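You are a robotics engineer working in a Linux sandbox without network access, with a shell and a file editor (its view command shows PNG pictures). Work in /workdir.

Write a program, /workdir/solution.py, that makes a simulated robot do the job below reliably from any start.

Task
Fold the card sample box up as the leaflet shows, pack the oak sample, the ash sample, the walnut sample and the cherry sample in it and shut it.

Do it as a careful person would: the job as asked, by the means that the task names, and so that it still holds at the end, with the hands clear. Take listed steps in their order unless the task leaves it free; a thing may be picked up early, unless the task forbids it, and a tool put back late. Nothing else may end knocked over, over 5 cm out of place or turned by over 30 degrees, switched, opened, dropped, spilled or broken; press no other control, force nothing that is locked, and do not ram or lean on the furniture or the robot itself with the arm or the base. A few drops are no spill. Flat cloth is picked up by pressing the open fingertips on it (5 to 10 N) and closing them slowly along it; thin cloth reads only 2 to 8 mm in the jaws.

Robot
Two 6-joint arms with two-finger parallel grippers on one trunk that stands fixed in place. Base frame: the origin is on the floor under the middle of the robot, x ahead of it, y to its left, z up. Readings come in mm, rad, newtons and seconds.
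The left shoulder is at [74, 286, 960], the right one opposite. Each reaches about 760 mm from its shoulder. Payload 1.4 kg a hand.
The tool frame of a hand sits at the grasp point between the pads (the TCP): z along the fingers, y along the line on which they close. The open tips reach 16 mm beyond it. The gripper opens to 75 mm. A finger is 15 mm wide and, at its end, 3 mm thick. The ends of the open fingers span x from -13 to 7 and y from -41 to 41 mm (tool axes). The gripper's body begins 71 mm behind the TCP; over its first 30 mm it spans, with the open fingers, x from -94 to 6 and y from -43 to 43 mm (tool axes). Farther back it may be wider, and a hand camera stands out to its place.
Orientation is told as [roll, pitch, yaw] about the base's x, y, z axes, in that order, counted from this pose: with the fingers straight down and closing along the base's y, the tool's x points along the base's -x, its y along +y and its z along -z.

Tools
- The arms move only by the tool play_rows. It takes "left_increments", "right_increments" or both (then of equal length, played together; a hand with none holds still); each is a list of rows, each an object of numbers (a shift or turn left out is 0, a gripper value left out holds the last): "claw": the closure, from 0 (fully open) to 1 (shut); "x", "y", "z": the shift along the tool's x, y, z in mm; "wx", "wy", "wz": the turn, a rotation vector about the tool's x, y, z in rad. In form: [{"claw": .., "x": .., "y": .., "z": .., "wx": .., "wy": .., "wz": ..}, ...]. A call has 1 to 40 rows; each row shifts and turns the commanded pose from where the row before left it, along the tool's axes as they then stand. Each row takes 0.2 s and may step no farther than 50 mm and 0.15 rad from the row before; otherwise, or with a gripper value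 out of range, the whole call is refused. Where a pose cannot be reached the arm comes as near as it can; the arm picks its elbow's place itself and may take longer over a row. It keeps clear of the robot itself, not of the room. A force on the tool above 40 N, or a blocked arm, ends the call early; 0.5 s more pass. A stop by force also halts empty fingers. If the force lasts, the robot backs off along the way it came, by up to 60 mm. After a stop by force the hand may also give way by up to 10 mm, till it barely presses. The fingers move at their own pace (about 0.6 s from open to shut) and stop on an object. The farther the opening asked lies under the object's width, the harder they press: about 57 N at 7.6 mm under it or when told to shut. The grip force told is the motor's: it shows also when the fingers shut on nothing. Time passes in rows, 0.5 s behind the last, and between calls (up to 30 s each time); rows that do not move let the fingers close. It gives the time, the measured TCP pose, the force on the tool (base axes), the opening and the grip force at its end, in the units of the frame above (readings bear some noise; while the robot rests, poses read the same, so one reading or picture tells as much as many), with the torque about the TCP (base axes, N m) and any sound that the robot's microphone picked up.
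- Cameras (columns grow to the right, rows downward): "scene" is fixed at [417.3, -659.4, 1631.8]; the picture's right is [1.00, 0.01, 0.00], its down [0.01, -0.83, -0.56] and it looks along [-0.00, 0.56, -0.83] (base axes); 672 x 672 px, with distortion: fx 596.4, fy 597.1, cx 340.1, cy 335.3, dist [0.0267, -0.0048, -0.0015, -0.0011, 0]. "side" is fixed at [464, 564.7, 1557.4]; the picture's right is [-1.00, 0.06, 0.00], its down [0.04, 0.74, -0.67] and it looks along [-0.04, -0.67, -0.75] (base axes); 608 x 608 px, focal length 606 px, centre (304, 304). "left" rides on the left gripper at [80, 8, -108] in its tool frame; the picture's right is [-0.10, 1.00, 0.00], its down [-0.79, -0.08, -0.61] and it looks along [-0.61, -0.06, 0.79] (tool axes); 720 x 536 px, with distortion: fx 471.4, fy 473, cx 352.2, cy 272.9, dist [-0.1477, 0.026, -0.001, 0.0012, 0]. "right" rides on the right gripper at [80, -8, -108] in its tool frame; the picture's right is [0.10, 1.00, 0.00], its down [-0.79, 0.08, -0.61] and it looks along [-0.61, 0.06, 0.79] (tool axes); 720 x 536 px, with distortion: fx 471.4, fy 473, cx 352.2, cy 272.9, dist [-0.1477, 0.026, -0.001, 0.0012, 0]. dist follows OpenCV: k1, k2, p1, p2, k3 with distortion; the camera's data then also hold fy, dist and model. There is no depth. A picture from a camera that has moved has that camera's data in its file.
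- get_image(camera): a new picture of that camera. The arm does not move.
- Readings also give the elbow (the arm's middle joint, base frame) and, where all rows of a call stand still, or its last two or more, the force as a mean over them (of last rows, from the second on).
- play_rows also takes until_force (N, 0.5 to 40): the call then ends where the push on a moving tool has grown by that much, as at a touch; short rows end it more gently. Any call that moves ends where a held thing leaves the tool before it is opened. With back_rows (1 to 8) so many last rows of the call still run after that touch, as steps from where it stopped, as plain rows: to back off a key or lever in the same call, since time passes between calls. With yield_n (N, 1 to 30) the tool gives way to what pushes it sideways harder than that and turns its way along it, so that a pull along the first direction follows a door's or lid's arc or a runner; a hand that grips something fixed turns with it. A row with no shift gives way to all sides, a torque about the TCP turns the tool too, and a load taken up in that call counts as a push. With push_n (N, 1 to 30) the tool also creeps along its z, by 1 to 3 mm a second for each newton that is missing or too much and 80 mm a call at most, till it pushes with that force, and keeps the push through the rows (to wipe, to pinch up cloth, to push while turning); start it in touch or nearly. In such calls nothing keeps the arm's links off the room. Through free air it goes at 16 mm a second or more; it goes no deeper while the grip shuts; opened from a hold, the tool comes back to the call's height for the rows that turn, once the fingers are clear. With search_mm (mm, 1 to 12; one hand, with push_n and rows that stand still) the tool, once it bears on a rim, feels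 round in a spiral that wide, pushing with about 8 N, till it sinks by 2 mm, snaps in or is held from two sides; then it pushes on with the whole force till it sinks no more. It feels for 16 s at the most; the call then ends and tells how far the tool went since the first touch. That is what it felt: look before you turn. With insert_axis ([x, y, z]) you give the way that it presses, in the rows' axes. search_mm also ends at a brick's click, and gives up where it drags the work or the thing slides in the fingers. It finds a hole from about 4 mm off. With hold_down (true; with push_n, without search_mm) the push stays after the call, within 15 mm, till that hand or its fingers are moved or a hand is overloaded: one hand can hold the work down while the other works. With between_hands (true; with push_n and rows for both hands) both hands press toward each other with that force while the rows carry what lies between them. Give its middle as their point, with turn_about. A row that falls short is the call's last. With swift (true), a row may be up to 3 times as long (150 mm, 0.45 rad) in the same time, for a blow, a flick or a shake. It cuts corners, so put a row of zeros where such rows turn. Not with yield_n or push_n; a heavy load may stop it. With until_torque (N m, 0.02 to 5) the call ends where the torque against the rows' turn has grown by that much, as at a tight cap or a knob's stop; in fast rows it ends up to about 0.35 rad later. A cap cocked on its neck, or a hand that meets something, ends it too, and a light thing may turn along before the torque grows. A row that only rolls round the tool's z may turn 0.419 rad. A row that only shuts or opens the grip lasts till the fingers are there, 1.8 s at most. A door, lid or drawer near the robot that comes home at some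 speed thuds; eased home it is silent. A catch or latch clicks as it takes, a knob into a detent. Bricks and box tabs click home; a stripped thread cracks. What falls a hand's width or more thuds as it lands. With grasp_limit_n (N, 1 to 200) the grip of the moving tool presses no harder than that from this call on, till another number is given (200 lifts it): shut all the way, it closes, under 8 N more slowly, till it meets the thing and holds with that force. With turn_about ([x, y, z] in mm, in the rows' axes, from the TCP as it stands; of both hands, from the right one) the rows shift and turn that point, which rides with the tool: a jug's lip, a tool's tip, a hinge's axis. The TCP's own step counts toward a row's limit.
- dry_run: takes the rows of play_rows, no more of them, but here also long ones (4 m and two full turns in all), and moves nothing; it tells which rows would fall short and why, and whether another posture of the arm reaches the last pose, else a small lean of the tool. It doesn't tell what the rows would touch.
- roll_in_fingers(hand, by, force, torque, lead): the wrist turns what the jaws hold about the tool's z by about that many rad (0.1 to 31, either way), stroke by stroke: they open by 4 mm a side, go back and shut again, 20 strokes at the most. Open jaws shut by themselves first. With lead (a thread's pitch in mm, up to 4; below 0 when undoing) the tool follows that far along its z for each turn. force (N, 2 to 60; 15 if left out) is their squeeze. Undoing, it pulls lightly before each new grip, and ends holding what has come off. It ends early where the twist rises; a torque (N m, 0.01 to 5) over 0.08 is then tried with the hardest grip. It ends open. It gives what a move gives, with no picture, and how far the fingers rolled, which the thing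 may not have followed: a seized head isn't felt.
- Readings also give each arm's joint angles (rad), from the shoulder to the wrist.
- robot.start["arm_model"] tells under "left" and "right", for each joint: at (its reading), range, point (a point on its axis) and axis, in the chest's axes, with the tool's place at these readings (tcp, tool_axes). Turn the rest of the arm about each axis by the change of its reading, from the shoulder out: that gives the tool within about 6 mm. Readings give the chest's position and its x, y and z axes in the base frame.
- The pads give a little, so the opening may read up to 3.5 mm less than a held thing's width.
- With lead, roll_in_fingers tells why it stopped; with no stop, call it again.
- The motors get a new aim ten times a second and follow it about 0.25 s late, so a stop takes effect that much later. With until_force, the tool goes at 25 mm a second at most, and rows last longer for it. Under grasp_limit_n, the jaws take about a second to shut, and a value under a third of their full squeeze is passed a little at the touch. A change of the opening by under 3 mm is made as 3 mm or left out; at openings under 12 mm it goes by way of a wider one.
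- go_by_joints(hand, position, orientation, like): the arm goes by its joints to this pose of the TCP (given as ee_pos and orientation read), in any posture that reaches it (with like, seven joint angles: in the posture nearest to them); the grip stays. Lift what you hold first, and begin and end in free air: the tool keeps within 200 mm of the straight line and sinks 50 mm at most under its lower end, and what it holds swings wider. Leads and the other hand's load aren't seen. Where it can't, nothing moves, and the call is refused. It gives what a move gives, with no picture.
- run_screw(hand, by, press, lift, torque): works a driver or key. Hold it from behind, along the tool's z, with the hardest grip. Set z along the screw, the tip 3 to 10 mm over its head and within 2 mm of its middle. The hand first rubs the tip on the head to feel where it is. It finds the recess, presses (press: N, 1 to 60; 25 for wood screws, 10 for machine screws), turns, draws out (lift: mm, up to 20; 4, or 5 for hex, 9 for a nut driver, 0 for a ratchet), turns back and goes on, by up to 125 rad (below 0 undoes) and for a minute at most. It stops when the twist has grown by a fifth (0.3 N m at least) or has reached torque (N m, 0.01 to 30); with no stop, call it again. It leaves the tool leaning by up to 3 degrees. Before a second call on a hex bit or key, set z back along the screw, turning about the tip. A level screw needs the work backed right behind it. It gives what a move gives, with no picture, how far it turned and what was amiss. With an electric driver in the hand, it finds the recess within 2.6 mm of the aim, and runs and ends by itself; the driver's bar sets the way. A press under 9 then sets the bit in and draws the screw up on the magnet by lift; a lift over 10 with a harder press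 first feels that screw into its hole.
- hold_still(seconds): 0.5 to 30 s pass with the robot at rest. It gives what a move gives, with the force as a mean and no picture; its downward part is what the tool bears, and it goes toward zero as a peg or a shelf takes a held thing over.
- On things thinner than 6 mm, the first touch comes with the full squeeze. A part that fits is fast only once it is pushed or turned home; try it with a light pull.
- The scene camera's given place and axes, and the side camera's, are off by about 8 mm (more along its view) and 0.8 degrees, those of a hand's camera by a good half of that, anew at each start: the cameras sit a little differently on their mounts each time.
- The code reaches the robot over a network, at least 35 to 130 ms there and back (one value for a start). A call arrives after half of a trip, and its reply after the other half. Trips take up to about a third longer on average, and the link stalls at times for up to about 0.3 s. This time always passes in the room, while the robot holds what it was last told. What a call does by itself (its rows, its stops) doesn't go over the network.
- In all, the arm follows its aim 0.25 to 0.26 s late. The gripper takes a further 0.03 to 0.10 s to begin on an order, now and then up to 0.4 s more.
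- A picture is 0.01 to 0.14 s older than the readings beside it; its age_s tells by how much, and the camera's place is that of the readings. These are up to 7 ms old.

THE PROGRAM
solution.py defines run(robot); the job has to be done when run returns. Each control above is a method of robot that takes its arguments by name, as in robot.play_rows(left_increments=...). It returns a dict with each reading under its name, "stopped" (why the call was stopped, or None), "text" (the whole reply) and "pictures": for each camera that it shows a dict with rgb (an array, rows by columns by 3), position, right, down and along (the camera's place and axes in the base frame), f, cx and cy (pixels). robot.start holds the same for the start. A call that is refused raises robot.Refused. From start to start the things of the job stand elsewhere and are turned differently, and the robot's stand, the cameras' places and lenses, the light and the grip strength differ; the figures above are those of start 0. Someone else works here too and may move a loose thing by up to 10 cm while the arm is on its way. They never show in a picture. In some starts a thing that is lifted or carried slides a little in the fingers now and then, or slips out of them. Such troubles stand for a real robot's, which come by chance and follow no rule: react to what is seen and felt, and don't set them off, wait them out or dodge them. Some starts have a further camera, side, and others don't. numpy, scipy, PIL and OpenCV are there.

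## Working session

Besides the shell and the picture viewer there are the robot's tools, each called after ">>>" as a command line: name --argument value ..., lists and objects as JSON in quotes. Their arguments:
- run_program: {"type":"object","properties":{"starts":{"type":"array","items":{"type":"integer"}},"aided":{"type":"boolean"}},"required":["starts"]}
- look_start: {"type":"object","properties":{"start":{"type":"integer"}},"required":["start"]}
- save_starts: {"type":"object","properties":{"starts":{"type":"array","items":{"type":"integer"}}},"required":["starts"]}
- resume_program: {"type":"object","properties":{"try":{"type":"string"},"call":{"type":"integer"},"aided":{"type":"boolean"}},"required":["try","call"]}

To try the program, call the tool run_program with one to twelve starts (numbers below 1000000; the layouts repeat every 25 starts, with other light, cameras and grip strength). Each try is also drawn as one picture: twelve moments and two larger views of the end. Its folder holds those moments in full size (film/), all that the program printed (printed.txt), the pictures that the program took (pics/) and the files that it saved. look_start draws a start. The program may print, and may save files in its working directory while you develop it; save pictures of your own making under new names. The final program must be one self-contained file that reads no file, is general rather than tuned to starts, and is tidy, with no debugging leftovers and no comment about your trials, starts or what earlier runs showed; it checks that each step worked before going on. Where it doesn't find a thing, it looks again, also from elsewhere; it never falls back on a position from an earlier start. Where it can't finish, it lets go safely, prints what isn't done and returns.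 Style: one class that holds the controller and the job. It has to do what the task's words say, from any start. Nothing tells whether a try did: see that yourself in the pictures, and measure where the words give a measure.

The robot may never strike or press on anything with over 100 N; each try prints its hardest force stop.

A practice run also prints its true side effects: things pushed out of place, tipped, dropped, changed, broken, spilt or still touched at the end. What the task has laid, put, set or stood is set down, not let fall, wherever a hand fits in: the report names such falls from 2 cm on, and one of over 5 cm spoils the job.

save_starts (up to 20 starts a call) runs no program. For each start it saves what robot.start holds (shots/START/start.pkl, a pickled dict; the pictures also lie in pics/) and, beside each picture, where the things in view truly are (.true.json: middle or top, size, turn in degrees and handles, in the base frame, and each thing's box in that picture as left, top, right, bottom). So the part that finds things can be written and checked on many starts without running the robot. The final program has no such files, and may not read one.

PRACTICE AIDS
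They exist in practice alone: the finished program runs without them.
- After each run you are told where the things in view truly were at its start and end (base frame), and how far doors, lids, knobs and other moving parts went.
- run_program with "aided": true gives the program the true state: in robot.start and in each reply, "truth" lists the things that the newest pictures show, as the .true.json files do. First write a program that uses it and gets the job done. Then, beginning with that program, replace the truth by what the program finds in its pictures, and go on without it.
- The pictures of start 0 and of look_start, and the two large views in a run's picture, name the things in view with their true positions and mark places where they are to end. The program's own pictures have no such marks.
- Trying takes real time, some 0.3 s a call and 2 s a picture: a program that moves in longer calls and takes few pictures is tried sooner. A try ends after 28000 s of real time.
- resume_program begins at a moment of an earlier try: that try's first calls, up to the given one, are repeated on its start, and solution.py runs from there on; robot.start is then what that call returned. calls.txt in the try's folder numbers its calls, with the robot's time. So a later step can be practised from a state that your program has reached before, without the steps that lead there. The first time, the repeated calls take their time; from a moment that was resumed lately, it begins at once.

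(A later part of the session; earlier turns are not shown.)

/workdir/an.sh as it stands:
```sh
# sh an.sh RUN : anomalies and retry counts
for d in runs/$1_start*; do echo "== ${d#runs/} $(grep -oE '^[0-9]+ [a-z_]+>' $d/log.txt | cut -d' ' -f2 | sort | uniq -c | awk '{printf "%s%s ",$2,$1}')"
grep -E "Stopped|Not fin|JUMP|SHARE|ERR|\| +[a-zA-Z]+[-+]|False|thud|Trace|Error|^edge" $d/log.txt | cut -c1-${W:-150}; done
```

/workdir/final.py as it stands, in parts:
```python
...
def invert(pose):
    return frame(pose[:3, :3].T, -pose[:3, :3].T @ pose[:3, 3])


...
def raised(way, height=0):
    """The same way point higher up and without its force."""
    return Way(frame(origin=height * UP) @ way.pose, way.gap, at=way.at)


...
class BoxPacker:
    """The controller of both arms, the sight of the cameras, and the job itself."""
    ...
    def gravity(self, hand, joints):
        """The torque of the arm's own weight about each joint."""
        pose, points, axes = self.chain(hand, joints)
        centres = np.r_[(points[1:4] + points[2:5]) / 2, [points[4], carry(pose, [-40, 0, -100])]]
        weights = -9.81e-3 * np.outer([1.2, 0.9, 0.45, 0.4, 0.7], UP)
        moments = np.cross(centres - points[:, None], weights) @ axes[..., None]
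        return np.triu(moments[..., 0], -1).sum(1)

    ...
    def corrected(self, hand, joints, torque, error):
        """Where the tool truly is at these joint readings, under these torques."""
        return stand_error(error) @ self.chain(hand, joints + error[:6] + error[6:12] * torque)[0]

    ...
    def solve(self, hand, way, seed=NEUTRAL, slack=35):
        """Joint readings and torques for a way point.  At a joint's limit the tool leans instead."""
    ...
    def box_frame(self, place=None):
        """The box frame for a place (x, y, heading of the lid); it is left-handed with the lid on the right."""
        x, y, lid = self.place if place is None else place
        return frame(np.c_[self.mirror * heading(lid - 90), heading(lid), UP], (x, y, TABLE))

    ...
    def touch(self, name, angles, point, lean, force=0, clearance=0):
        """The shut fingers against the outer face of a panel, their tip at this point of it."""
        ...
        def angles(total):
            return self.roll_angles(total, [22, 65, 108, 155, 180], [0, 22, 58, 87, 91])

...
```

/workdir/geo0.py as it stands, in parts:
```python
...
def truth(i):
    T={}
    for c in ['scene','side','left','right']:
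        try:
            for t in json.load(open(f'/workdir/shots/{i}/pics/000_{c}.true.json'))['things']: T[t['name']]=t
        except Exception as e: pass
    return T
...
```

View /workdir/v/a.png

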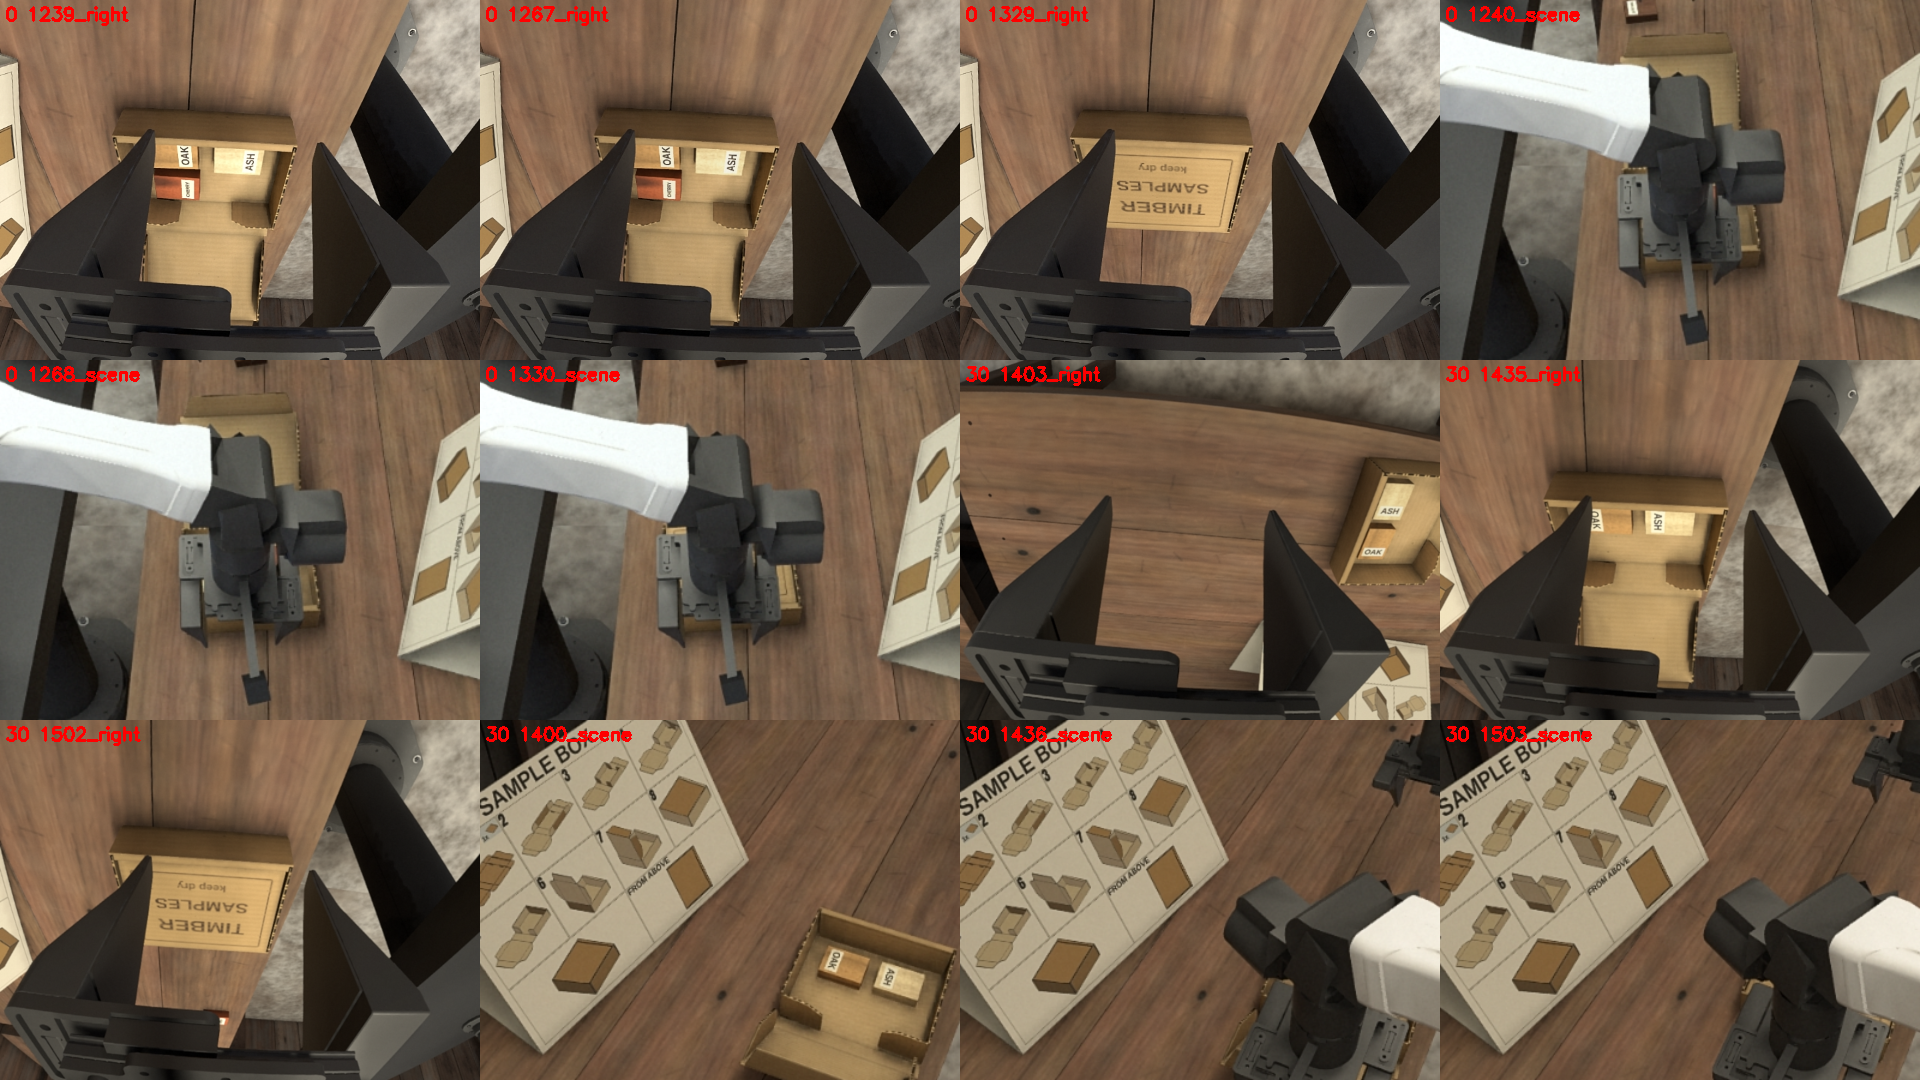

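View /workdir/runs/066_start0/film.png

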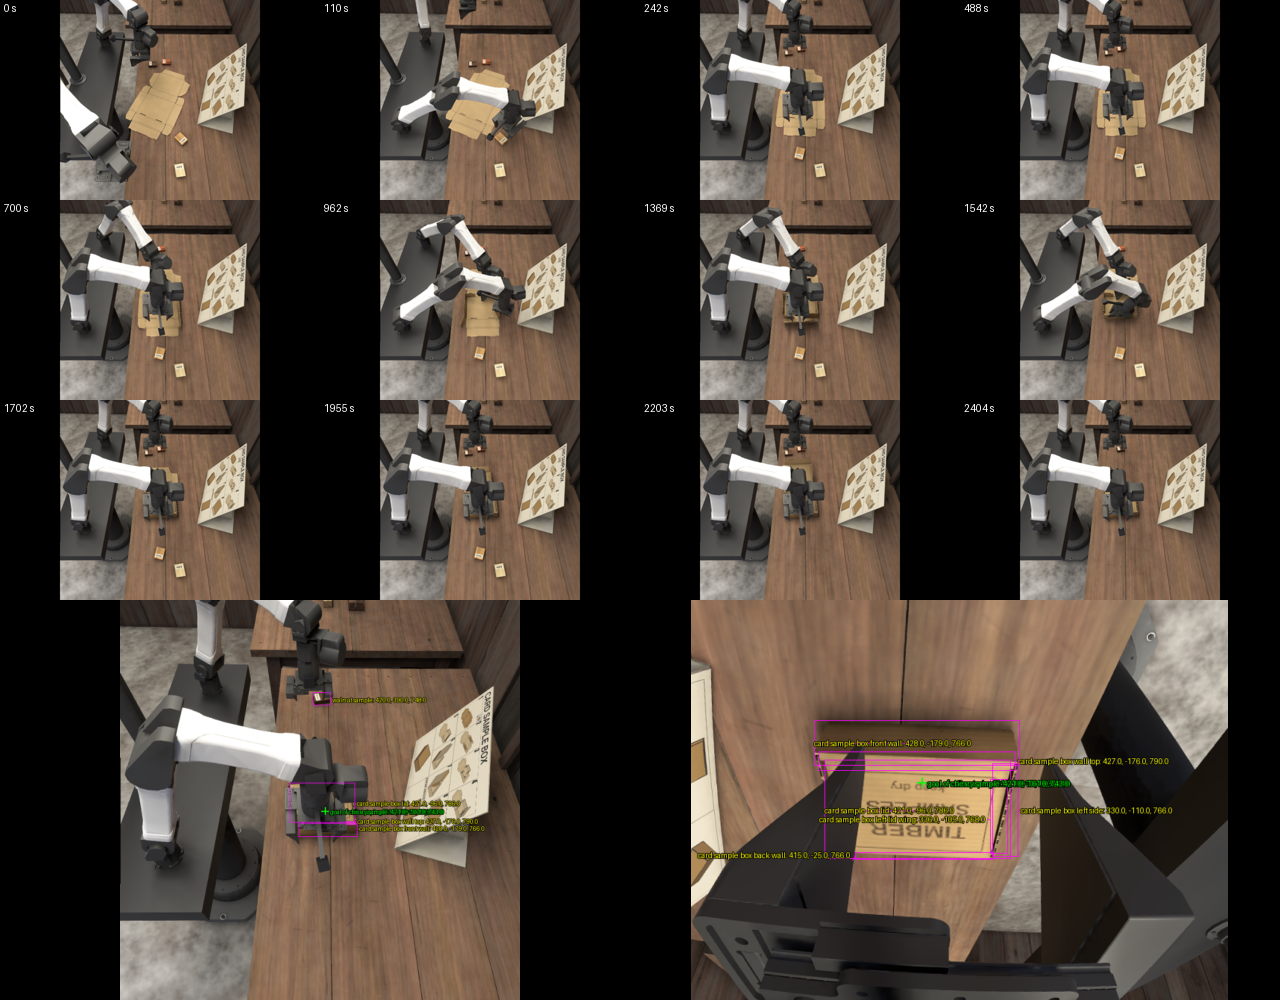

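```bash
cd /workdir
cat src/5_spot.py; sh an.sh 066 | grep '^=='; echo; grep -vE "^  S|SOUND" runs/066_start27/log.txt | cut -c1-160
```

```text
    # ------------------------------------------------------------------ seeing the samples

    def match_sample(self, view, wood, centre, reach, step, headings):
        """Match a drawing of a sample to a view; give the best score and place (x, y, heading of its label)."""
        picture = self.top_down(view, view.colour * COLOUR_WEIGHTS, self.grid(centre, [reach + 42] * 2, step, SAMPLE[2]))
        cells, places = self.grid((0, 0), (42, 42), step)[..., :2], self.grid(centre, (reach, reach), step)
        slant = (view.pose[:2, 3] - centre) * SAMPLE[2] / (view.pose[2, 3] - TABLE)
        tint = (cv2.medianBlur(picture, 5) / COLOUR_WEIGHTS)[42 // step:-(42 // step), 42 // step:-(42 // step)]
        alike = (abs(tint - WOODS[wood]) < (0.08, 0.16, 0.9)).all(-1)
        for other, place in self.samples.items():
            alike &= (other == wood) | (size(places[..., :2] - place[:2]) > 35)
        best = (-1, None)
        for angle in headings:
            axes = np.array([heading(angle)[:2], heading(angle + 90)[:2]]).T

            def patch(middle, sides):
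                depth = (np.divide(sides, 2) - abs((cells - middle) @ axes)).min(-1, keepdims=True)
                return np.clip(depth / max(step, 2) + 0.5, 0, 1)

            face, label = patch(0, SAMPLE[:2]), patch(LABEL[0] * axes[:, 0], LABEL[1:])
            block = np.max([face, patch(slant / 2, SAMPLE[:2]), patch(slant, SAMPLE[:2])], 0)
            drawing = (block - label) * WOODS[wood] + label * LABEL_COLOUR + (block - face) * (0, 0, -0.5)
            score = cv2.matchTemplate(picture, np.float32(drawing * COLOUR_WEIGHTS), cv2.TM_CCOEFF_NORMED) * alike
            cell = np.unravel_index(score.argmax(), score.shape)
            if score[cell] > best[0]:
                best = score[cell], np.r_[places[cell][:2], angle]
        return best

    def spot(self, view, wood, centre):
        """Search a view for a sample around this place, first coarsely and then finely."""
        score, place = self.match_sample(view, wood, centre, 126, 3, range(0, 360, 15))
        for step, turns in ((2, range(-12, 13, 4)), (1, range(-3, 4))):
            if score > 0.45:
                score, place = self.match_sample(view, wood, place[:2], 4 * step, step, place[2] + turns)
        return score, place

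    def shows_label(self, view, place):
        """Whether the view shows the white label of a sample that lies on the floor of the box at this place."""
        _, warmth, light = np.moveaxis(self.top_down(view, view.colour, self.grid(place[:2], (36, 24), 1, CARD + SAMPLE[2])), -1, 0)
        card_warmth = np.median(view.colour[view.card > 0.5, 1])
        return ((warmth < card_warmth - 0.22) & (light > self.card_light[view.camera] - 0.2)).sum() > 0.35 * LABEL[1] * LABEL[2]

== 066_start0 break_back>1 fold_ear>4 fold_flap>1 fold_side>2 fold_wing>3 lock_front>1 pinch>10 raise_back>1 raise_front>2 right_side>2 shut>1 slide>3 transfer>4 
== 066_start10 fold_ear>5 fold_side>2 lock_front>1 pinch>11 raise_front>2 right_side>2 slide>3 
== 066_start11 break_back>1 fold_ear>5 fold_flap>1 fold_side>2 fold_wing>3 lock_front>1 pinch>10 raise_back>1 raise_front>2 right_side>2 shut>1 slide>7 transfer>5 
== 066_start13 slide>2 
== 066_start14 break_back>1 fold_ear>4 fold_flap>1 fold_side>2 fold_wing>2 lock_front>1 pinch>8 raise_back>1 raise_front>2 right_side>2 shut>1 slide>2 transfer>4 
== 066_start15 break_back>1 fold_ear>4 fold_flap>1 fold_side>2 fold_wing>2 lock_front>1 pinch>9 raise_back>1 raise_front>2 right_side>2 shut>5 slide>2 transfer>4 
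== 066_start16 break_back>1 fold_ear>5 fold_flap>1 fold_side>2 fold_wing>3 lock_front>1 pinch>7 raise_back>1 raise_front>1 right_side>2 shut>1 slide>2 transfer>4 
== 066_start17 pinch>2 slide>1 
== 066_start27 fold_ear>7 fold_side>2 pinch>4 slide>2 
== 066_start30 break_back>1 fold_ear>4 fold_flap>1 fold_side>2 fold_wing>2 lock_front>1 pinch>9 raise_back>1 raise_front>1 right_side>2 shut>1 slide>2 transfer>8 
== 066_start31 fold_ear>4 fold_side>2 lock_front>5 pinch>4 raise_front>1 right_side>2 slide>2 
== 066_start9 break_back>3 fold_ear>5 fold_flap>1 fold_side>2 fold_wing>2 lock_front>1 pinch>7 raise_back>1 raise_front>1 right_side>2 shut>1 slide>2 transfer>4 

calib place err [-0.5  0.  -0.1] | l n6 res [0.6 0.3 0.4] cam [-0.4  1.2 -3.6] | r n4 res [1.1 0.4 1.1] cam [-1.2  0.3  1.3]
edge 311 home [427,-115,93] samples err ['[0,2,0]', '[-3,2,0]', '[2,-3,1]', '[-3,3,0]']
104 slide> [5,15,1]  | 
calib place err [-0.8 -1.7  0.1] | l n15 res [1.2 0.9 0.3] cam [-0.2  0.9 -3. ] | r n13 res [0.6 0.4 0.5] cam [-0.1 -1.5  2. ]
177 pinch> [5,13,1] ns=16 | 
190 pinch> [2,14,1]  | 
205 pinch> [2,14,1] fs=4 | 
226 pinch> [0,13,0] fs=16 | 
267 fold_side> [0,12,0] fs=83 ffe=-4 fbe=-5 | 
307 fold_side> [0,11,1] ns=86 nfe=-17 nbe=-17 | 
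344 fold_ear> [0,11,1] fs=71 fbe=80 | 
371 fold_ear> [0,11,1] fbe=87 | 
412 fold_ear> [5,7,-2] ns=75 nbe=96 | 
451 fold_ear> [5,7,-1] fs=42 fbe=78 | 
493 fold_ear> [-4,8,-8] fs=46 ffe=6 | 
518 slide> [-2,5,-1]  | 
557 fold_ear> [-2,5,-1] fs=21 ffe=2 | 
598 fold_ear> [-3,4,-2]  | 
Not finished: gave up while folding the far front ear in (4 tries did not do it); this and the later steps are not done.
   back_off at call 598 fold_ear
calls 600 real 2203 s cpu 117 s
```

```bash
cd /workdir && cat src/2_arm.py src/4_calib.py
```

```text
    # ------------------------------------------------------------------ the arms

    def read_arm(self, hand):
        start = self.robot.start
        model = start['arm_model'][hand]
        chest = frame_of(start['chest axes'], start['chest position'])
        return SimpleNamespace(
            zero=np.array(model['at'])[JOINTS], limits=np.array(model['range'])[JOINTS].T,
            points=carry(chest, model['point'])[JOINTS], axes=unit(model['axis'])[JOINTS] @ chest[:3, :3].T,
            tool=chest @ frame_of(model['tool_axes'], model['tcp']), error=ERROR_MEAN.copy())

    def chain(self, hand, joints):
        """The tool's pose, and a point and the direction of each joint's axis."""
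        arm, pose, points, axes = self.arms[hand], np.eye(4), [], []
        for point, axis, angle in zip(arm.points, arm.axes, joints - arm.zero):
            points.append(carry(pose, point))
            axes.append(pose[:3, :3] @ axis)
            pose = pose @ hinge_turn(point, axis, angle)
        return pose @ arm.tool, np.array(points), np.array(axes)

    def jacobian(self, hand, joints, at=ZERO):
        pose, points, axes = self.chain(hand, joints)
        return pose, np.r_[np.cross(axes, carry(pose, at) - points).T, axes.T]

    def gravity(self, hand, joints):
        """The torque of the arm's own weight about each joint."""
        pose, points, axes = self.chain(hand, joints)
        centres = np.r_[(points[1:4] + points[2:5]) / 2, [points[4], carry(pose, [-40, 0, -100])]]
        weights = -9.81e-3 * np.outer([1.2, 0.9, 0.45, 0.4, 0.7], UP)
        moments = np.cross(centres - points[:, None], weights) @ axes[..., None]
        return np.triu(moments[..., 0], -1).sum(1)

    def read_pose(self, hand):
        turn = Rotation.from_euler('xyz', self.reading[hand + '_orientation']).as_matrix()
        return frame(turn @ FINGERS_DOWN, self.reading[hand + '_ee_pos'])

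    def read_joints(self, hand):
        """The joint readings, sharpened by the finer reading of the tool's place."""
        joints = np.array(self.reading[hand + '_joint angles'])[JOINTS]
        pose, jacobian = self.jacobian(hand, joints)
        shift, miss = jacobian[:3], self.reading[hand + '_ee_pos'] - pose[:3, 3]
        return joints + shift.T @ np.linalg.solve(shift @ shift.T + 1e4 * np.eye(3), miss)

    def read_gap(self, hand):
        return self.reading[hand + '_finger_gap']

    def corrected(self, hand, joints, torque, error):
        """Where the tool truly is at these joint readings, under these torques."""
        return stand_error(error) @ self.chain(hand, joints + error[:6] + error[6:12] * torque)[0]

    def true_pose(self, hand):
        arm, joints = self.arms[hand], self.read_joints(hand)
        lag = arm.sent_joints - joints
        load = STIFFNESS * (lag - np.clip(lag, -FRICTION, FRICTION))
        return self.corrected(hand, joints, self.gravity(hand, joints) - 0.7 * load, arm.error)

    def solve(self, hand, way, seed=NEUTRAL, slack=35):
        """Joint readings and torques for a way point.  At a joint's limit the tool leans instead."""
        arm = self.arms[hand]
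        goal = invert(stand_error(arm.error)) @ way.pose
        low = arm.limits[0] + [0.1, 0.1, 0.45, 0.1, 0.15, 0.1] + arm.error[:6]
        high = arm.limits[1] - [0.1, 0.1, 0.1, 0.08, 0.15, 0.1] + arm.error[:6]
        joints, weights = np.clip(seed + arm.error[:6], low, high), np.array([1, 1, 1, 25, 25, 25])
        for stride in 0.25 * 0.94 ** np.arange(100):
            pose, jacobian = self.jacobian(hand, joints, way.at)
            miss = np.r_[carry(goal, way.at) - carry(pose, way.at), turn_of(goal[:3, :3] @ pose[:3, :3].T)]
            step = lsq_linear(np.r_[jacobian * weights[:, None], 2 * np.eye(6)], np.r_[miss * weights, np.zeros(6)],
                              (low - joints, high - joints), method='bvls').x
            joints = joints + step / max(1, abs(step).max() / stride)
            if abs(step).max() < 1e-4:
                break
        if size(miss[:3]) > 2 or np.degrees(size(miss[3:])) > slack:
            raise RuntimeError(f'a pose is out of reach of the {hand} hand')
        torque = jacobian[:3].T @ way.force / 1000
        return joints - arm.error[:6] - arm.error[6:12] * (self.gravity(hand, joints) - 0.7 * torque), torque

    def reaches(self, hand, way, slack=3):
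        """Whether the hand can take this pose, with its camera and wrist clear of trunk and table."""
        for point, radius in ((CAMERA, 20), (WRIST, 62)):
            x, _, z = carry(way.pose, point)
            if size(np.maximum(np.subtract((x, z), TRUNK_PLATE), 0)) < radius + 42 or z < TABLE + radius + 4:
                return False
        try:
            self.solve(hand, way, slack=slack)
        except RuntimeError:
            return False
        return True

    def resync(self, hand):
        """Forget all plans and forces, and go on from where the hand is."""
        arm = self.arms[hand]
        arm.sent_joints = arm.wanted = self.read_joints(hand)
        self.anchor(hand)
        arm.way, arm.extra, arm.rubbing = Way(self.true_pose(hand)), np.zeros(3), np.zeros(6)

    def anchor(self, hand):
        """Command the hand to where it is, so that the relative rows start from a known pose; tell the old aim."""
        arm, pose, joints = self.arms[hand], self.read_pose(hand), self.read_joints(hand)
        with suppress(self.robot.Refused):
            self.reading = self.robot.go_by_joints(
                hand=hand, position=list(pose[:3, 3]), orientation=list(self.reading[hand + '_orientation']),
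                like=list(self.reading[hand + '_joint angles']))
        old_aim, arm.sent_pose, arm.sent_joints = arm.sent_joints, pose, joints
        return old_aim, None

    def aim(self, ways):
        """Joint commands that lead the soft joints by their friction and by the wanted force."""
        aims = {}
        for hand, way in ways.items():
            arm = self.arms[hand]
            joints, torque = self.solve(hand, way._replace(force=way.force + arm.extra), arm.wanted)
            arm.rubbing = np.clip(arm.rubbing + (joints - arm.wanted) / 0.003, -1, 1)
            arm.wanted, arm.way = joints, way
            lead = torque / STIFFNESS
            lead /= max(1, abs(lead).max() / 0.29)
            command = joints + lead + FRICTION * arm.rubbing
            aims[hand] = np.clip(command, arm.limits[0] + 0.01, arm.limits[1] - 0.01), way.gap
        return aims

    def rows_to(self, aims, pace):
        """The rows that take each hand's command to its aim, by no more than `pace` each."""
        steps = [difference(self.arms[hand].sent_pose, self.chain(hand, joints)[0])
                 for hand, (joints, _) in aims.items()]
        count = max(int(max(size(step[:3]) / pace, size(step[3:]) / 0.135)) + 1 for step in steps)
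        rows = {hand: [] for hand in aims}
        for hand, (goal, gap) in aims.items():
            arm = self.arms[hand]
            for joints in np.linspace(arm.sent_joints, goal, count + 1)[1:]:
                pose = self.chain(hand, joints)[0]
                row = dict(zip(('x', 'y', 'z', 'wx', 'wy', 'wz'), difference(arm.sent_pose, pose).round(6).tolist()))
                if gap is not None:
                    row['claw'] = float(np.clip(1 - gap / 75, 0, 1))
                rows[hand].append(row)
                arm.sent_pose, arm.sent_joints = pose, joints
        return rows

    def send(self, plan, pace=45, **options):
        """Play a list of aims.  Card that slides out of the jaws is no reason to stop; all else is."""
        parts = [self.rows_to(aims, pace) for aims in plan]
        origins = [index for index, part in enumerate(parts) for _ in next(iter(part.values()))]
        for first in range(0, len(origins), 40):
            rows = {hand + '_increments': [row for part in parts for row in part[hand]][first:first + 40] for hand in plan[0]}
            self.reading = self.robot.play_rows(**rows, **options)
            self.clicks += str(self.reading.get('heard')).count('click')
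            stopped = self.reading['stopped'] or next((key for key in self.reading if 'out of reach' in key), '')
            if 'left the tool' in stopped:
                lost = {hand: self.anchor(hand) for hand in HANDS}
                for hand in HANDS:
                    if hand == self.holder or hand not in plan[0]:
                        self.send([{hand: lost[hand]}])
                row = int(re.search(r'row (\d+)', stopped).group(1))
                self.send(plan[origins[first + row - 1]:], pace, **options)
                return
            if stopped:
                raise RuntimeError(stopped)

    def path(self, ways, step, turn, force_step):
        """Straight, even steps of all the hands through their lists of way points."""
        ways = {hand: way if isinstance(way, list) else [way] for hand, way in ways.items()}
        starts = {hand: self.arms[hand].way for hand in ways}
        for index in range(max(map(len, ways.values()))):
            goals = {hand: way[min(index, len(way) - 1)] for hand, way in ways.items()}
            count = 1
            for hand, goal in goals.items():
                change = difference(starts[hand].pose, goal.pose)
                count = max(count, size(change[:3]) / step, size(change[3:]) / turn,
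                            size(goal.force - starts[hand].force) / force_step)
            for part in np.linspace(0, 1, int(np.ceil(count - 1e-6)) + 1)[1:]:
                yield {hand: blend(starts[hand], goal, part) for hand, goal in goals.items()}
            starts = goals

    def move(self, ways, step=25, turn=0.1, **options):
        """Go through the way points without looking at the readings on the way."""
        for hand in ways:
            arm = self.arms[hand]
            arm.way, arm.extra = arm.way._replace(force=arm.way.force + arm.extra), np.zeros(3)
        self.send([self.aim(ways) for ways in self.path(ways, step, turn, 4)], **options)

    def travel(self, hand, way):
        """Go to a hover pose by the joints, so that the wrist takes the short way, and over the box, not through it."""
        arm, corners = self.arms[hand], self.corners()

        def lifted(way, level=TABLE):
            below = corners[size(corners[:, :2] - tip_of(way)[:2]) < 120, 2].max(initial=TABLE + SAMPLE[2])
            return at_least(way, max(level, below + 35))

        first, last = lifted(arm.way), lifted(way)
        start, goal = self.solve(hand, first, arm.wanted)[0], self.solve(hand, last)[0]
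        count = int((abs(goal - start) / [1, 1, 1, 2, 2, 2]).max() / 0.06) + 2
        levels = np.linspace(tip_of(first)[2], tip_of(last)[2], count)
        route = [lifted(Way(self.corrected(hand, joints, self.gravity(hand, joints), arm.error), way.gap), level)
                 for joints, level in zip(np.linspace(start, goal, count), levels)]
        self.move({hand: [first] + route[1:-1] + [last, way]}, step=45, turn=0.2)

    def correct(self, hand, limit):
        """Add to the hand's force what it takes to bring its working point home; tell the miss."""
        arm = self.arms[hand]
        miss = carry(arm.way.pose, arm.way.at) - carry(self.true_pose(hand), arm.way.at)
        lever = self.jacobian(hand, self.read_joints(hand), arm.way.at)[1][:3] / 1000
        held = np.eye(3) - sum(np.outer(direction, direction) for direction in arm.way.free)
        lacking = np.linalg.solve(lever / STIFFNESS @ lever.T, held @ miss / 1000)
        arm.rubbing = np.clip(arm.rubbing + lever.T @ lacking / STIFFNESS / 0.007, -1, 1)
        force = held @ (arm.extra + 0.6 * lacking)
        arm.extra = force / max(1, size(force) / limit)
        return size(held @ miss)

    def servo(self, ways, step=6, settle=3, limit=10, blind=None):
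        """Go through the way points in short calls, correcting all hands but `blind` after each."""
        def advance(goals):
            self.send([self.aim(goals)], 10)
            return max(self.correct(hand, limit) for hand in goals if hand != blind)

        for goals in self.path(ways, step, 0.06, 6):
            miss = advance(goals)
        for _ in range(settle):
            if miss > 1.5:
                miss = advance(goals)

    def back_off(self):
        """After a stop: put a carried sample back, ease the jaws, draw the fingers out and lift both hands."""
        for hand in HANDS:
            self.resync(hand)
        for hand in sorted(HANDS, key=lambda hand: hand == self.holder):
            way_back = self.way_back.pop(hand, None)
            if way_back and self.read_gap(hand) > 30:
                self.travel(hand, raised(way_back, 30))
                self.servo({hand: way_back})
            way, gap = self.arms[hand].way, self.read_gap(hand)
            if tip_of(way)[2] < TABLE + 170:
                eased = way._replace(gap=min(75, gap + 14) if gap > 2 else 0)
                drawn = eased._replace(pose=way.pose @ frame(origin=-50 * UP))
                self.move({hand: [eased] * 3 + [drawn, raised(drawn, 50)]}, grasp_limit_n=200)
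        self.holder = None
    # ------------------------------------------------------------------ calibration

    def register(self, view):
        """Correct a view's pose by the flat blank; tell how surely, or None if it shows too little of it."""
        place = self.place
        seems, _ = self.locate([view], place[:2], (72, 72), place[2] + np.arange(-9, 10, 3))
        view.pose = self.box_frame() @ invert(self.box_frame(seems)) @ view.pose
        share, doubt = self.fit([view], (30, 20, 12, 8, 5, 3, 2, 2), [1e-3] * 3, lambda _: [12] * 3 + [0.04] * 3)
        self.place = place
        return doubt if share > 0.65 else None

    def calibrate(self):
        """Find the arms' errors, and the blank's places, that best explain all sightings of the blank."""
        places = {sighting.round: sighting.place for sighting in self.sightings}
        guess = np.concatenate([self.arms[hand].error for hand in HANDS] + list(places.values()))
        floor = np.diag([0.6] * 3 + [0.002] * 3) ** 2
        whiteners = [np.linalg.cholesky(np.linalg.inv(sighting.doubt + floor)).T for sighting in self.sightings]

        def unpack(values):
            return dict(zip(HANDS, values[:48].reshape(2, 24))), dict(zip(places, values[48:].reshape(-1, 3)))

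        def misses(values):
            errors, found = unpack(values)
            parts = [(error - ERROR_MEAN) / ERROR_SPREAD for error in errors.values()]
            parts += [(self.corrected(hand, NEUTRAL, self.gravity(hand, NEUTRAL), errors[hand])
                       - self.chain(hand, NEUTRAL)[0])[:2, 3] / 6 for hand in HANDS]
            parts += [(found[key] - places[key]) / (30, 30, 2) for key in places]
            for sighting, whitener in zip(self.sightings, whiteners):
                expected = self.camera_pose(sighting.view, errors[sighting.view.camera])
                parts.append(whitener @ difference(self.box_frame(found[sighting.round]) @ sighting.seen, expected))
            return np.concatenate(parts)

        scale = np.r_[ERROR_SPREAD, ERROR_SPREAD, np.tile((15, 15, 2), len(places))]
        errors, found = unpack(least_squares(misses, guess, loss='soft_l1', f_scale=2, x_scale=scale, ftol=1e-3).x)
        for hand in HANDS:
            self.arms[hand].error = errors[hand]
            self.arms[hand].way = Way(self.true_pose(hand), self.arms[hand].way.gap)
        for sighting in self.sightings:
            sighting.place = self.place = found[sighting.round]
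            sighting.view.pose = self.box_frame() @ sighting.seen
```

```bash
cd /workdir && cat tr.sh; ./tr.sh 066 27 412 452 f | cut -c1-170; grep -n "EAR_LEANS" -A3 src/1_head.py; grep -n "FLAPS = " -A8 src/1_head.py; grep -n "^TIP\|^FINGER_EDGES\|def thickness" -A2 src/1_head.py
```

```text
#!/bin/sh
# tr.sh RUN START FROM TO [f|r|b]
awk -v a=$3 -v b=$4 '$1>=a && $1<=b' runs/$1_start$2/trace.txt | python3 -c "
import sys,re
w='${5:-b}'; last={}
for l in sys.stdin:
    p=[x.strip() for x in l.split('|')]; A=dict(re.findall(r'(\w+)=(-?\d+)',p[3])); box=p[3].split()[1]
    ch=' '.join('%s=%s'%(k,v) for k,v in A.items() if abs(int(v)-int(last.get(k,0)))>1)
    for k,v in A.items():
        if abs(int(v)-int(last.get(k,0)))>1: last[k]=v
    print(p[0].split()[0],p[1] if w in 'fb' else '',p[2] if w in 'rb' else '',box,ch)
"
413 p[-15,-184,180] e[1,-3,5] F[1,0,-2] w[0,0,0] g75/0  [0,-2,0] fs=69 ffe=-4 fbe=86 ns=75 nfe=-17 nbe=96
414 p[-15,-184,180] e[1,-3,5] F[1,0,-2] w[0,0,0] g75/0  [0,-2,0] 
415 p[-15,-184,180] e[1,-3,6] F[1,0,-3] w[0,0,0] g75/0  [0,-2,0] fbe=84
416 p[131,-107,76] e[2,-1,2] F[2,2,-10] w[0,0,0] g0/0  [0,-2,0] 
417 p[131,-107,41] e[5,-1,4] F[1,2,-11] w[0,0,0] g0/0  [0,-2,0] fs=62 ffe=-10 fbe=81
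418 p[131,-107,29] e[15,0,9] F[1,2,-12] w[0,0,0] g0/0  [1,-2,1] fs=44 ffe=-4 fbe=78
419 p[131,-107,16] e[11,0,5] F[-1,1,-7] w[-1,0,-1] g0/0  [1,-2,1] fs=20
420 p[131,-107,16] e[-9,-2,1] F[-1,1,-7] w[-2,0,-1] g0/0  [1,-2,1] fs=25 ffe=-2
421 p[131,-107,16] e[-9,-1,-2] F[1,2,-10] w[-1,0,-2] g0/0  [1,-2,1] fs=21
422 p[131,-107,16] e[-9,-1,-2] F[2,2,-8] w[0,0,-2] g0/0  [1,-2,1] 
423 p[124,-110,19] e[-4,-1,-4] F[2,1,-4] w[0,1,-2] g0/0  [1,-2,1] fs=19
424 p[118,-113,21] e[-1,2,-2] F[2,1,-4] w[0,1,-1] g0/0  [1,-2,1] fs=32
425 p[112,-114,23] e[1,2,-2] F[1,0,-2] w[0,0,-1] g0/0  [1,-2,1] fs=41
426 p[106,-116,26] e[-1,1,0] F[1,0,-3] w[0,0,0] g0/0  [1,-2,1] 
427 p[100,-115,28] e[-1,1,-1] F[1,0,-3] w[0,0,0] g0/0  [1,-2,1] 
428 p[94,-115,30] e[-2,1,0] F[1,1,-3] w[0,0,0] g0/0  [1,-2,1] 
429 p[84,-112,33] e[0,1,0] F[1,1,-4] w[0,1,0] g0/0  [1,-2,1] 
430 p[80,-108,35] e[1,1,1] F[1,1,-5] w[0,0,0] g0/0  [1,-2,1] 
431 p[75,-105,37] e[1,1,1] F[1,1,-5] w[0,0,0] g0/0  [1,-2,1] 
432 p[68,-95,39] e[3,2,0] F[1,1,-5] w[0,0,0] g0/0  [1,-2,1] 
433 p[66,-89,40] e[1,0,1] F[1,1,-4] w[0,0,0] g0/0  [1,-2,1] 
434 p[64,-83,41] e[2,1,0] F[1,1,-4] w[0,0,0] g0/0  [1,-2,1] 
435 p[63,-77,41] e[-1,-1,0] F[0,1,-2] w[0,0,0] g0/0  [1,-2,1] 
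436 p[63,-71,41] e[1,1,1] F[1,1,-3] w[0,0,0] g0/0  [1,-2,1] 
437 p[64,-65,40] e[1,0,2] F[1,1,-4] w[0,0,0] g0/0  [1,-2,1] 
438 p[66,-59,40] e[4,0,0] F[0,1,-4] w[1,0,-1] g0/0  [1,-2,1] 
439 p[70,-50,38] e[2,-1,0] F[0,1,-4] w[0,0,-1] g0/0  [1,-2,1] 
440 p[74,-44,37] e[2,-1,0] F[0,1,-3] w[0,0,-1] g0/0  [1,-2,1] 
441 p[80,-39,35] e[2,-2,0] F[0,1,-3] w[0,0,-1] g0/0  [1,-2,1] 
442 p[80,-39,35] e[1,-1,0] F[0,1,-4] w[0,0,-1] g0/0  [1,-2,1] 
443 p[73,-105,92] e[0,0,1] F[0,0,-1] w[0,0,0] g0/0  [1,-2,1] 
444 p[-15,-184,180] e[3,0,3] F[1,0,-7] w[0,0,0] g0/0  [1,-2,1] 
445 p[-15,-184,180] e[0,-1,3] F[1,0,-5] w[0,0,0] g75/0  [1,-2,1] 
446 p[-15,-184,180] e[0,-1,3] F[1,0,-5] w[0,0,0] g75/0  [1,-2,0] 
447 p[-15,-184,180] e[-1,-1,3] F[1,0,-5] w[0,0,0] g75/0  [1,-2,0] 
448 p[-15,-184,180] e[-1,-1,3] F[1,0,-5] w[0,0,0] g75/0  [1,-2,0] 
452 p[-17,-184,180] e[-1,-1,3] F[1,0,-5] w[0,0,0] g75/0  [0,-2,0] 
77:EAR_LEANS = {'far back ear': (0.1, -0.13, 213), 'near back ear': (0, -0.27, 207),
78-             'far front ear': (0.05, 0.05, 150), 'near front ear': (0, 0.05, 125)}
79-
80-# Points to slide the box by, the best first, again for the front hand and for the other.
71:FLAPS = {'far side': Flap((91.6, -20), U, 47.8, V), 'near side': Flap((-91.6, -26), -U, 47.8, -V),
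72-         'far wing': Flap((87, 211), U, 40, V), 'near wing': Flap((-87, 211), -U, 40, V),
73-         'inner wall': Flap((0, -131.4), -V, 46, -U), 'flap': Flap((0, 267.6), V, 40.7, -U)}
74-ROLL = ['front wall', 'wall top', 'inner wall']
75-BACK = ['back wall', 'lid']
76-LOCKED = {**dict.fromkeys(ROLL, 89.5), 'far side': 89, 'near side': 89, 'far front ear': 90, 'near front ear': 90}
77-EAR_LEANS = {'far back ear': (0.1, -0.13, 213), 'near back ear': (0, -0.27, 207),
78-             'far front ear': (0.05, 0.05, 150), 'near front ear': (0, 0.05, 125)}
79-
34:TIP = np.array([0, 0, 16.0])
35-PALM = np.array([-94, 0, -71.0])
36-CAMERA = np.array([89, 0, -120.0])
--
199:def thickness(depth):
200-    """How thick a finger is at this distance from its tip."""
201-    return np.interp(depth, [0, 26, 50, 63], [2.4, 7, 16.5, 22])
--
204:FINGER_EDGES = np.array([(x, y * thickness(depth), TIP[2] - depth) for depth in np.arange(0, 51, 2.5)
205-                         for x in (6.5, -5 - 0.93 * depth) for y in (1, -1)])
206-
```

```bash
cd /workdir && ./tr.sh 066 27 411 422 r | cut -c1-120; ls runs/066_start27 runs/066_start27/film | tr '\n' ' '; sed -n '412,422p' runs/066_start27/calls.txt; cat fk.py | head -40; sed -n 25,70p src/1_head.py
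```

```text
413  p[4,42,83] e[-1,-3,0] F[0,-2,-3] w[0,0,0] g0/44 [0,-2,0] fs=69 ffe=-4 fbe=86 ns=75 nfe=-17 nbe=96
414  p[4,42,11] e[0,-3,0] F[0,-2,-3] w[0,0,0] g0/43 [0,-2,0] 
415  p[4,42,3] e[-2,-3,2] F[1,-2,-17] w[0,0,-12] g0/43 [0,-2,0] fbe=84
416  p[2,39,5] e[0,0,0] F[1,-2,-17] w[0,0,-12] g0/43 [0,-2,0] 
417  p[2,39,5] e[0,0,0] F[1,-2,-17] w[0,0,-12] g0/44 [0,-2,0] fs=62 ffe=-10 fbe=81
418  p[2,39,5] e[0,0,0] F[1,-2,-17] w[0,0,-12] g0/44 [1,-2,1] fs=44 ffe=-4 fbe=78
419  p[2,39,5] e[0,0,0] F[1,-2,-17] w[0,0,-12] g0/43 [1,-2,1] fs=20
420  p[2,39,5] e[0,0,0] F[1,-2,-17] w[0,0,-12] g0/43 [1,-2,1] fs=25 ffe=-2
421  p[2,39,5] e[0,0,0] F[1,-2,-17] w[0,0,-12] g0/43 [1,-2,1] fs=21
422  p[2,39,5] e[0,0,0] F[1,-2,-17] w[0,0,-12] g0/43 [1,-2,1] 
runs/066_start27: calls.txt ck_0050.pkl ck_0073.pkl ck_0104.pkl ck_0154.pkl ck_0177.pkl ck_0226.pkl ck_0267.pkl ck_0307.pkl ck_0371.pkl ck_0412.pkl film film.png final_used.py log.txt look_01.pkl look_02.pkl look_03.pkl look_04.pkl look_05.pkl look_06.pkl look_07.pkl look_08.pkl look_09.pkl look_10.pkl look_11.pkl look_12.pkl look_13.pkl look_14.pkl look_15.pkl pics printed.txt sightings.pkl solution.py steps.txt trace.txt  runs/066_start27/film: 00_0s.png 01_49s.png 02_105s.png 03_160s.png 04_227s.png 05_332s.png 06_508s.png 07_601s.png 08_715s.png 09_853s.png 10_1026s.png 11_1123s.png 412 784.2 s get_image
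413 791.3 s play_rows
414 792.8 s play_rows
415 798.9 s play_rows
416 804.3 s play_rows
417 805.6 s play_rows
418 806.8 s play_rows
419 808.1 s play_rows
420 809.4 s play_rows
421 810.6 s play_rows
422 811.7 s play_rows
"""offline dry run of final.py on a layout: reach, row limits, clearances"""
import sys,pickle,lib,model,geo0
from wrap import *
from scipy.spatial import ConvexHull
class Refused(Exception): pass
class Fake:
    Refused=Refused
    def __init__(s,i):
        s.start=pickle.load(open(f'/workdir/shots/{i}/start.pkl','rb')); s.start['truth']=list(geo0.truth(i).values())
        s.K={h:lib.Kin(s.start,h) for h in HANDS}; s.q={h:np.array(s.start[h+'_joint angles'])[JOINTS] for h in s.K}; s.cmd={h:s.K[h].fk(s.q[h]) for h in s.K}; s.gap={h:75. for h in s.K}
    def read(s):
        r=dict(stopped=None,pictures={},text='')
        for h in s.K:
            T=s.K[h].fk(s.q[h]); r.update({h+'_ee_pos':T[:3,3],h+'_orientation':lib.R2rpy(T[:3,:3]),h+'_joint angles':np.insert(s.q[h],2,0),h+'_finger_gap':s.gap[h],h+'_grasp_force':0})
        return r
    def go_by_joints(s,**k): return s.read()
    def hold_still(s,**k): return s.read()
    def play_rows(s,**kw):
        for h in s.K:
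            rows=kw.get(h+'_increments',[]); assert len(rows)<=40
            for w in rows:
                p=[w.get(k,0) for k in 'xyz']; a=[w.get('w'+k,0) for k in 'xyz']
                if size(p)>50 or size(a)>.15: print('   ROW too long',h,size(p),size(a))
                s.cmd[h]=s.cmd[h]@frame(rotation(a),p); s.q[h],e=s.K[h].ik(s.cmd[h],s.q[h])
                if e>2: print('   IK',h,e)
                if 'claw' in w: s.gap[h]=75*(1-w['claw'])
        return s.read()
EDGE={0:240,12:262}
class F(Dev):
    fake=True; worst={}; width=None; k=0; free=False
    def true_pose(s,h): return s.arms[h].way.pose if hasattr(s.arms[h],'way') else super().true_pose(h)
    def read_gap(s,h): return s.width or super().read_gap(h)
    def photo(s,c): return SimpleNamespace(camera=c)
    def find_blank(s):
        s.look_out(LOOKOUTS[0])
        if not s.sightings: s.place=s.true_place()
    def register(s,v): return None if v.camera not in HANDS else 1
    def photo(s,c): return SimpleNamespace(camera=c,pose=np.eye(4))
    def calibrate(s): pass
    def survey(s):
TABLE = 740.0
GENTLY = 3.5

# The arms: moving joints, their stiffness (N m/rad) and friction (rad), and points of the hand.
JOINTS = [0, 1, 3, 4, 5, 6]
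STIFFNESS = np.array([80, 80, 80, 10, 10, 10.0])
FRICTION = np.array([5, 15, 8, 11, 11, 10]) * 1e-3
NEUTRAL = np.array([0, 0.7, 1.5, 0.8, 1.57, 0])
FINGERS_DOWN = np.diag([-1.0, 1, -1])
TIP = np.array([0, 0, 16.0])
PALM = np.array([-94, 0, -71.0])
CAMERA = np.array([89, 0, -120.0])
WRIST = np.array([-44, 0, -167.0])
CHEST = np.array([0, 0, 960.0])
TRUNK_PLATE = (140, 830)

# An arm's errors: joint offsets, sag per N m, shift and turn of its camera and of its base.
ERROR_MEAN = np.r_[np.zeros(6), 0, 0.001, 0.001, 0.012, 0.0155, 0.0015, np.zeros(10), -0.014, 0]
ERROR_SPREAD = np.r_[[0.04] * 6, [0.001] * 3, [0.003] * 3, [4] * 3, [0.01] * 3, [15] * 3, [0.007] * 3]

CARD = 3.0
SAMPLE = np.array([58.0, 44.0, 17.0])
# The samples' label (middle, length, width), and log colours against the table (yellow, warmth, light).
LABEL = (14, 17, 37)
LABEL_COLOUR = (0.12, -0.27, 0.74)
WOODS = {'oak': (0.2, 0.23, 0.44), 'cherry': (-0.18, 0.48, -0.1),
         'ash': (0.19, -0.09, 0.76), 'walnut': (-0.06, 0.12, -0.29)}
COLOUR_WEIGHTS = np.float32([2, 1.2, 1])
SIDES = {1: 'far', -1: 'near'}

# Where the left hand looks over the table from (x, y, heading of its camera side); the right one mirrors it.
LOOKOUTS = [(300, 420, 180), (330, 230, 150), (300, 540, 200)]

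# Stances in the box frame (u, v, z, lean along u, lean along v, heading of the camera side),
# first for the hand at the front of the box, then for the hand at its lid.
WATCH = [(-15, -175, 180, 0, 0.18, 270), (-15, 295, 180, 0, -0.12, 90)]
SIGHTS = [
    [(60, -130, 50, -0.2, 0.3, 270), (-30, -150, 50, 0.4, -0.3, 210), (-50, -20, 70, -0.4, 0.5, 180),
     (10, 30, 100, 0.4, -0.3, 210), (-80, -40, 50, 0.4, 0.3, 90), (-110, -180, 100, 0.4, 0.3, 270),
     (-20, -200, 50, -0.3, 0.5, 210), (-80, 30, 100, -0.3, -0.3, 120), (10, -170, 70, -0.4, 0.4, 270)],
    [(60, 190, 50, -0.1, -0.5, 120), (-30, 280, 50, 0.3, 0.3, 150), (10, 60, 70, -0.3, -0.2, 240),
     (-90, 150, 50, 0.4, -0.5, 210), (-40, 310, 50, -0.4, -0.3, 180), (20, 280, 100, 0.4, -0.5, 90),
     (-70, 60, 100, 0.4, 0.3, 120), (70, 280, 50, -0.4, -0.5, 120), (-60, 310, 70, -0.2, 0.3, 90)]]

# The edges that get folded: a point of the hinge, the way to the edge and its length, the camera side.
Flap = namedtuple('Flap', 'hinge outward length side')
```

```bash
cd /workdir && cat > ck.py <<'E'
import sys,pickle; from wrap import *
def load(run,st,call):
    o=pickle.load(open('/workdir/runs/%03d_start%d/ck_%04d.pkl'%(run,st,call),'rb')); s=BoxPacker.__new__(BoxPacker); s.__dict__.update(o); return s
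def inbox(s,T): return invert(s.box_frame())@T
E
cat > q.py <<'E'
from ck import *
s=load(66,27,412); print({k:round(v) for k,v in s.angles.items()},s.place)
side,ear='far side','far front ear'; start=min(s.angles[ear],75)
w=s.touch(ear,{side:s.angles[side],ear:start-8},(119,-113),EAR_LEANS[ear],0,4)
print(inbox(s,w.pose))
for dz in(60,25,0):
    ww=raised(w,dz); q,_=s.solve('right',ww); a=s.arms['right']; T=s.corrected('right',q,s.gravity('right',q),a.error); print(dz,q*57.3,'\n',inbox(s,T)[:3])
print(a.limits*57.3,a.error[:6]*57.3,a.error[6:12]*1e3,a.error[12:15],a.error[15:18]*57.3,a.error[18:21],a.error[21:]*57.3, a.points[0])
print(PANELS[ear].outline)
E
python3 q.py
```

```text
{'front wall': 0, 'wall top': 0, 'inner wall': 0, 'back wall': 0, 'lid': 0, 'flap': 0, 'far side': 70, 'far front ear': -5, 'far back ear': 84, 'far wing': 0, 'near side': 75, 'near front ear': -17, 'near back ear': 97, 'near wing': 0} [ 431.5 -106.1   91.3]
[[  -0.9    0.5    0.   130.2]
 [   0.5    0.9    0.  -107.6]
 [  -0.     0.1   -1.    32.4]
 [   0.     0.     0.     1. ]]
60 [ 6.3 68.2 31.4 72.9 86.1 35.5] 
 [[  -0.9    0.5    0.   129.8]
 [   0.5    0.9    0.  -107.6]
 [  -0.     0.1   -1.    92.4]]
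25 [ 6.3 68.3 39.2 64.9 86.1 35.6] 
 [[  -0.9    0.5    0.   129.7]
 [   0.5    0.9    0.  -107.6]
 [  -0.     0.1   -1.    57.4]]
0 [ 6.3 69.6 42.4 60.5 86.1 35.6] 
 [[  -0.9    0.5    0.   129.7]
 [   0.5    0.9    0.  -107.6]
 [  -0.     0.1   -1.    32.4]]
[[-148.  -88.    2.  -88.    2. -118.]
 [ 173.  118.  175.   88.  178.  118.]] [ 0.1  0.4  0.   3.9  0.9 -0.3] [ 0.   0.8  1.  12.7 18.   1.7] [-0.1 -1.5  2. ] [-0.2  0.3  0.2] [16.8  1.4 -4.7] [-0.3 -1.1  0.1] [  59.9 -300.   919.2]
[(94.8, -73.2), (94.8, -133.1), (128, -133.1), (137.6, -112.5), (137.6, -73.2)]
```

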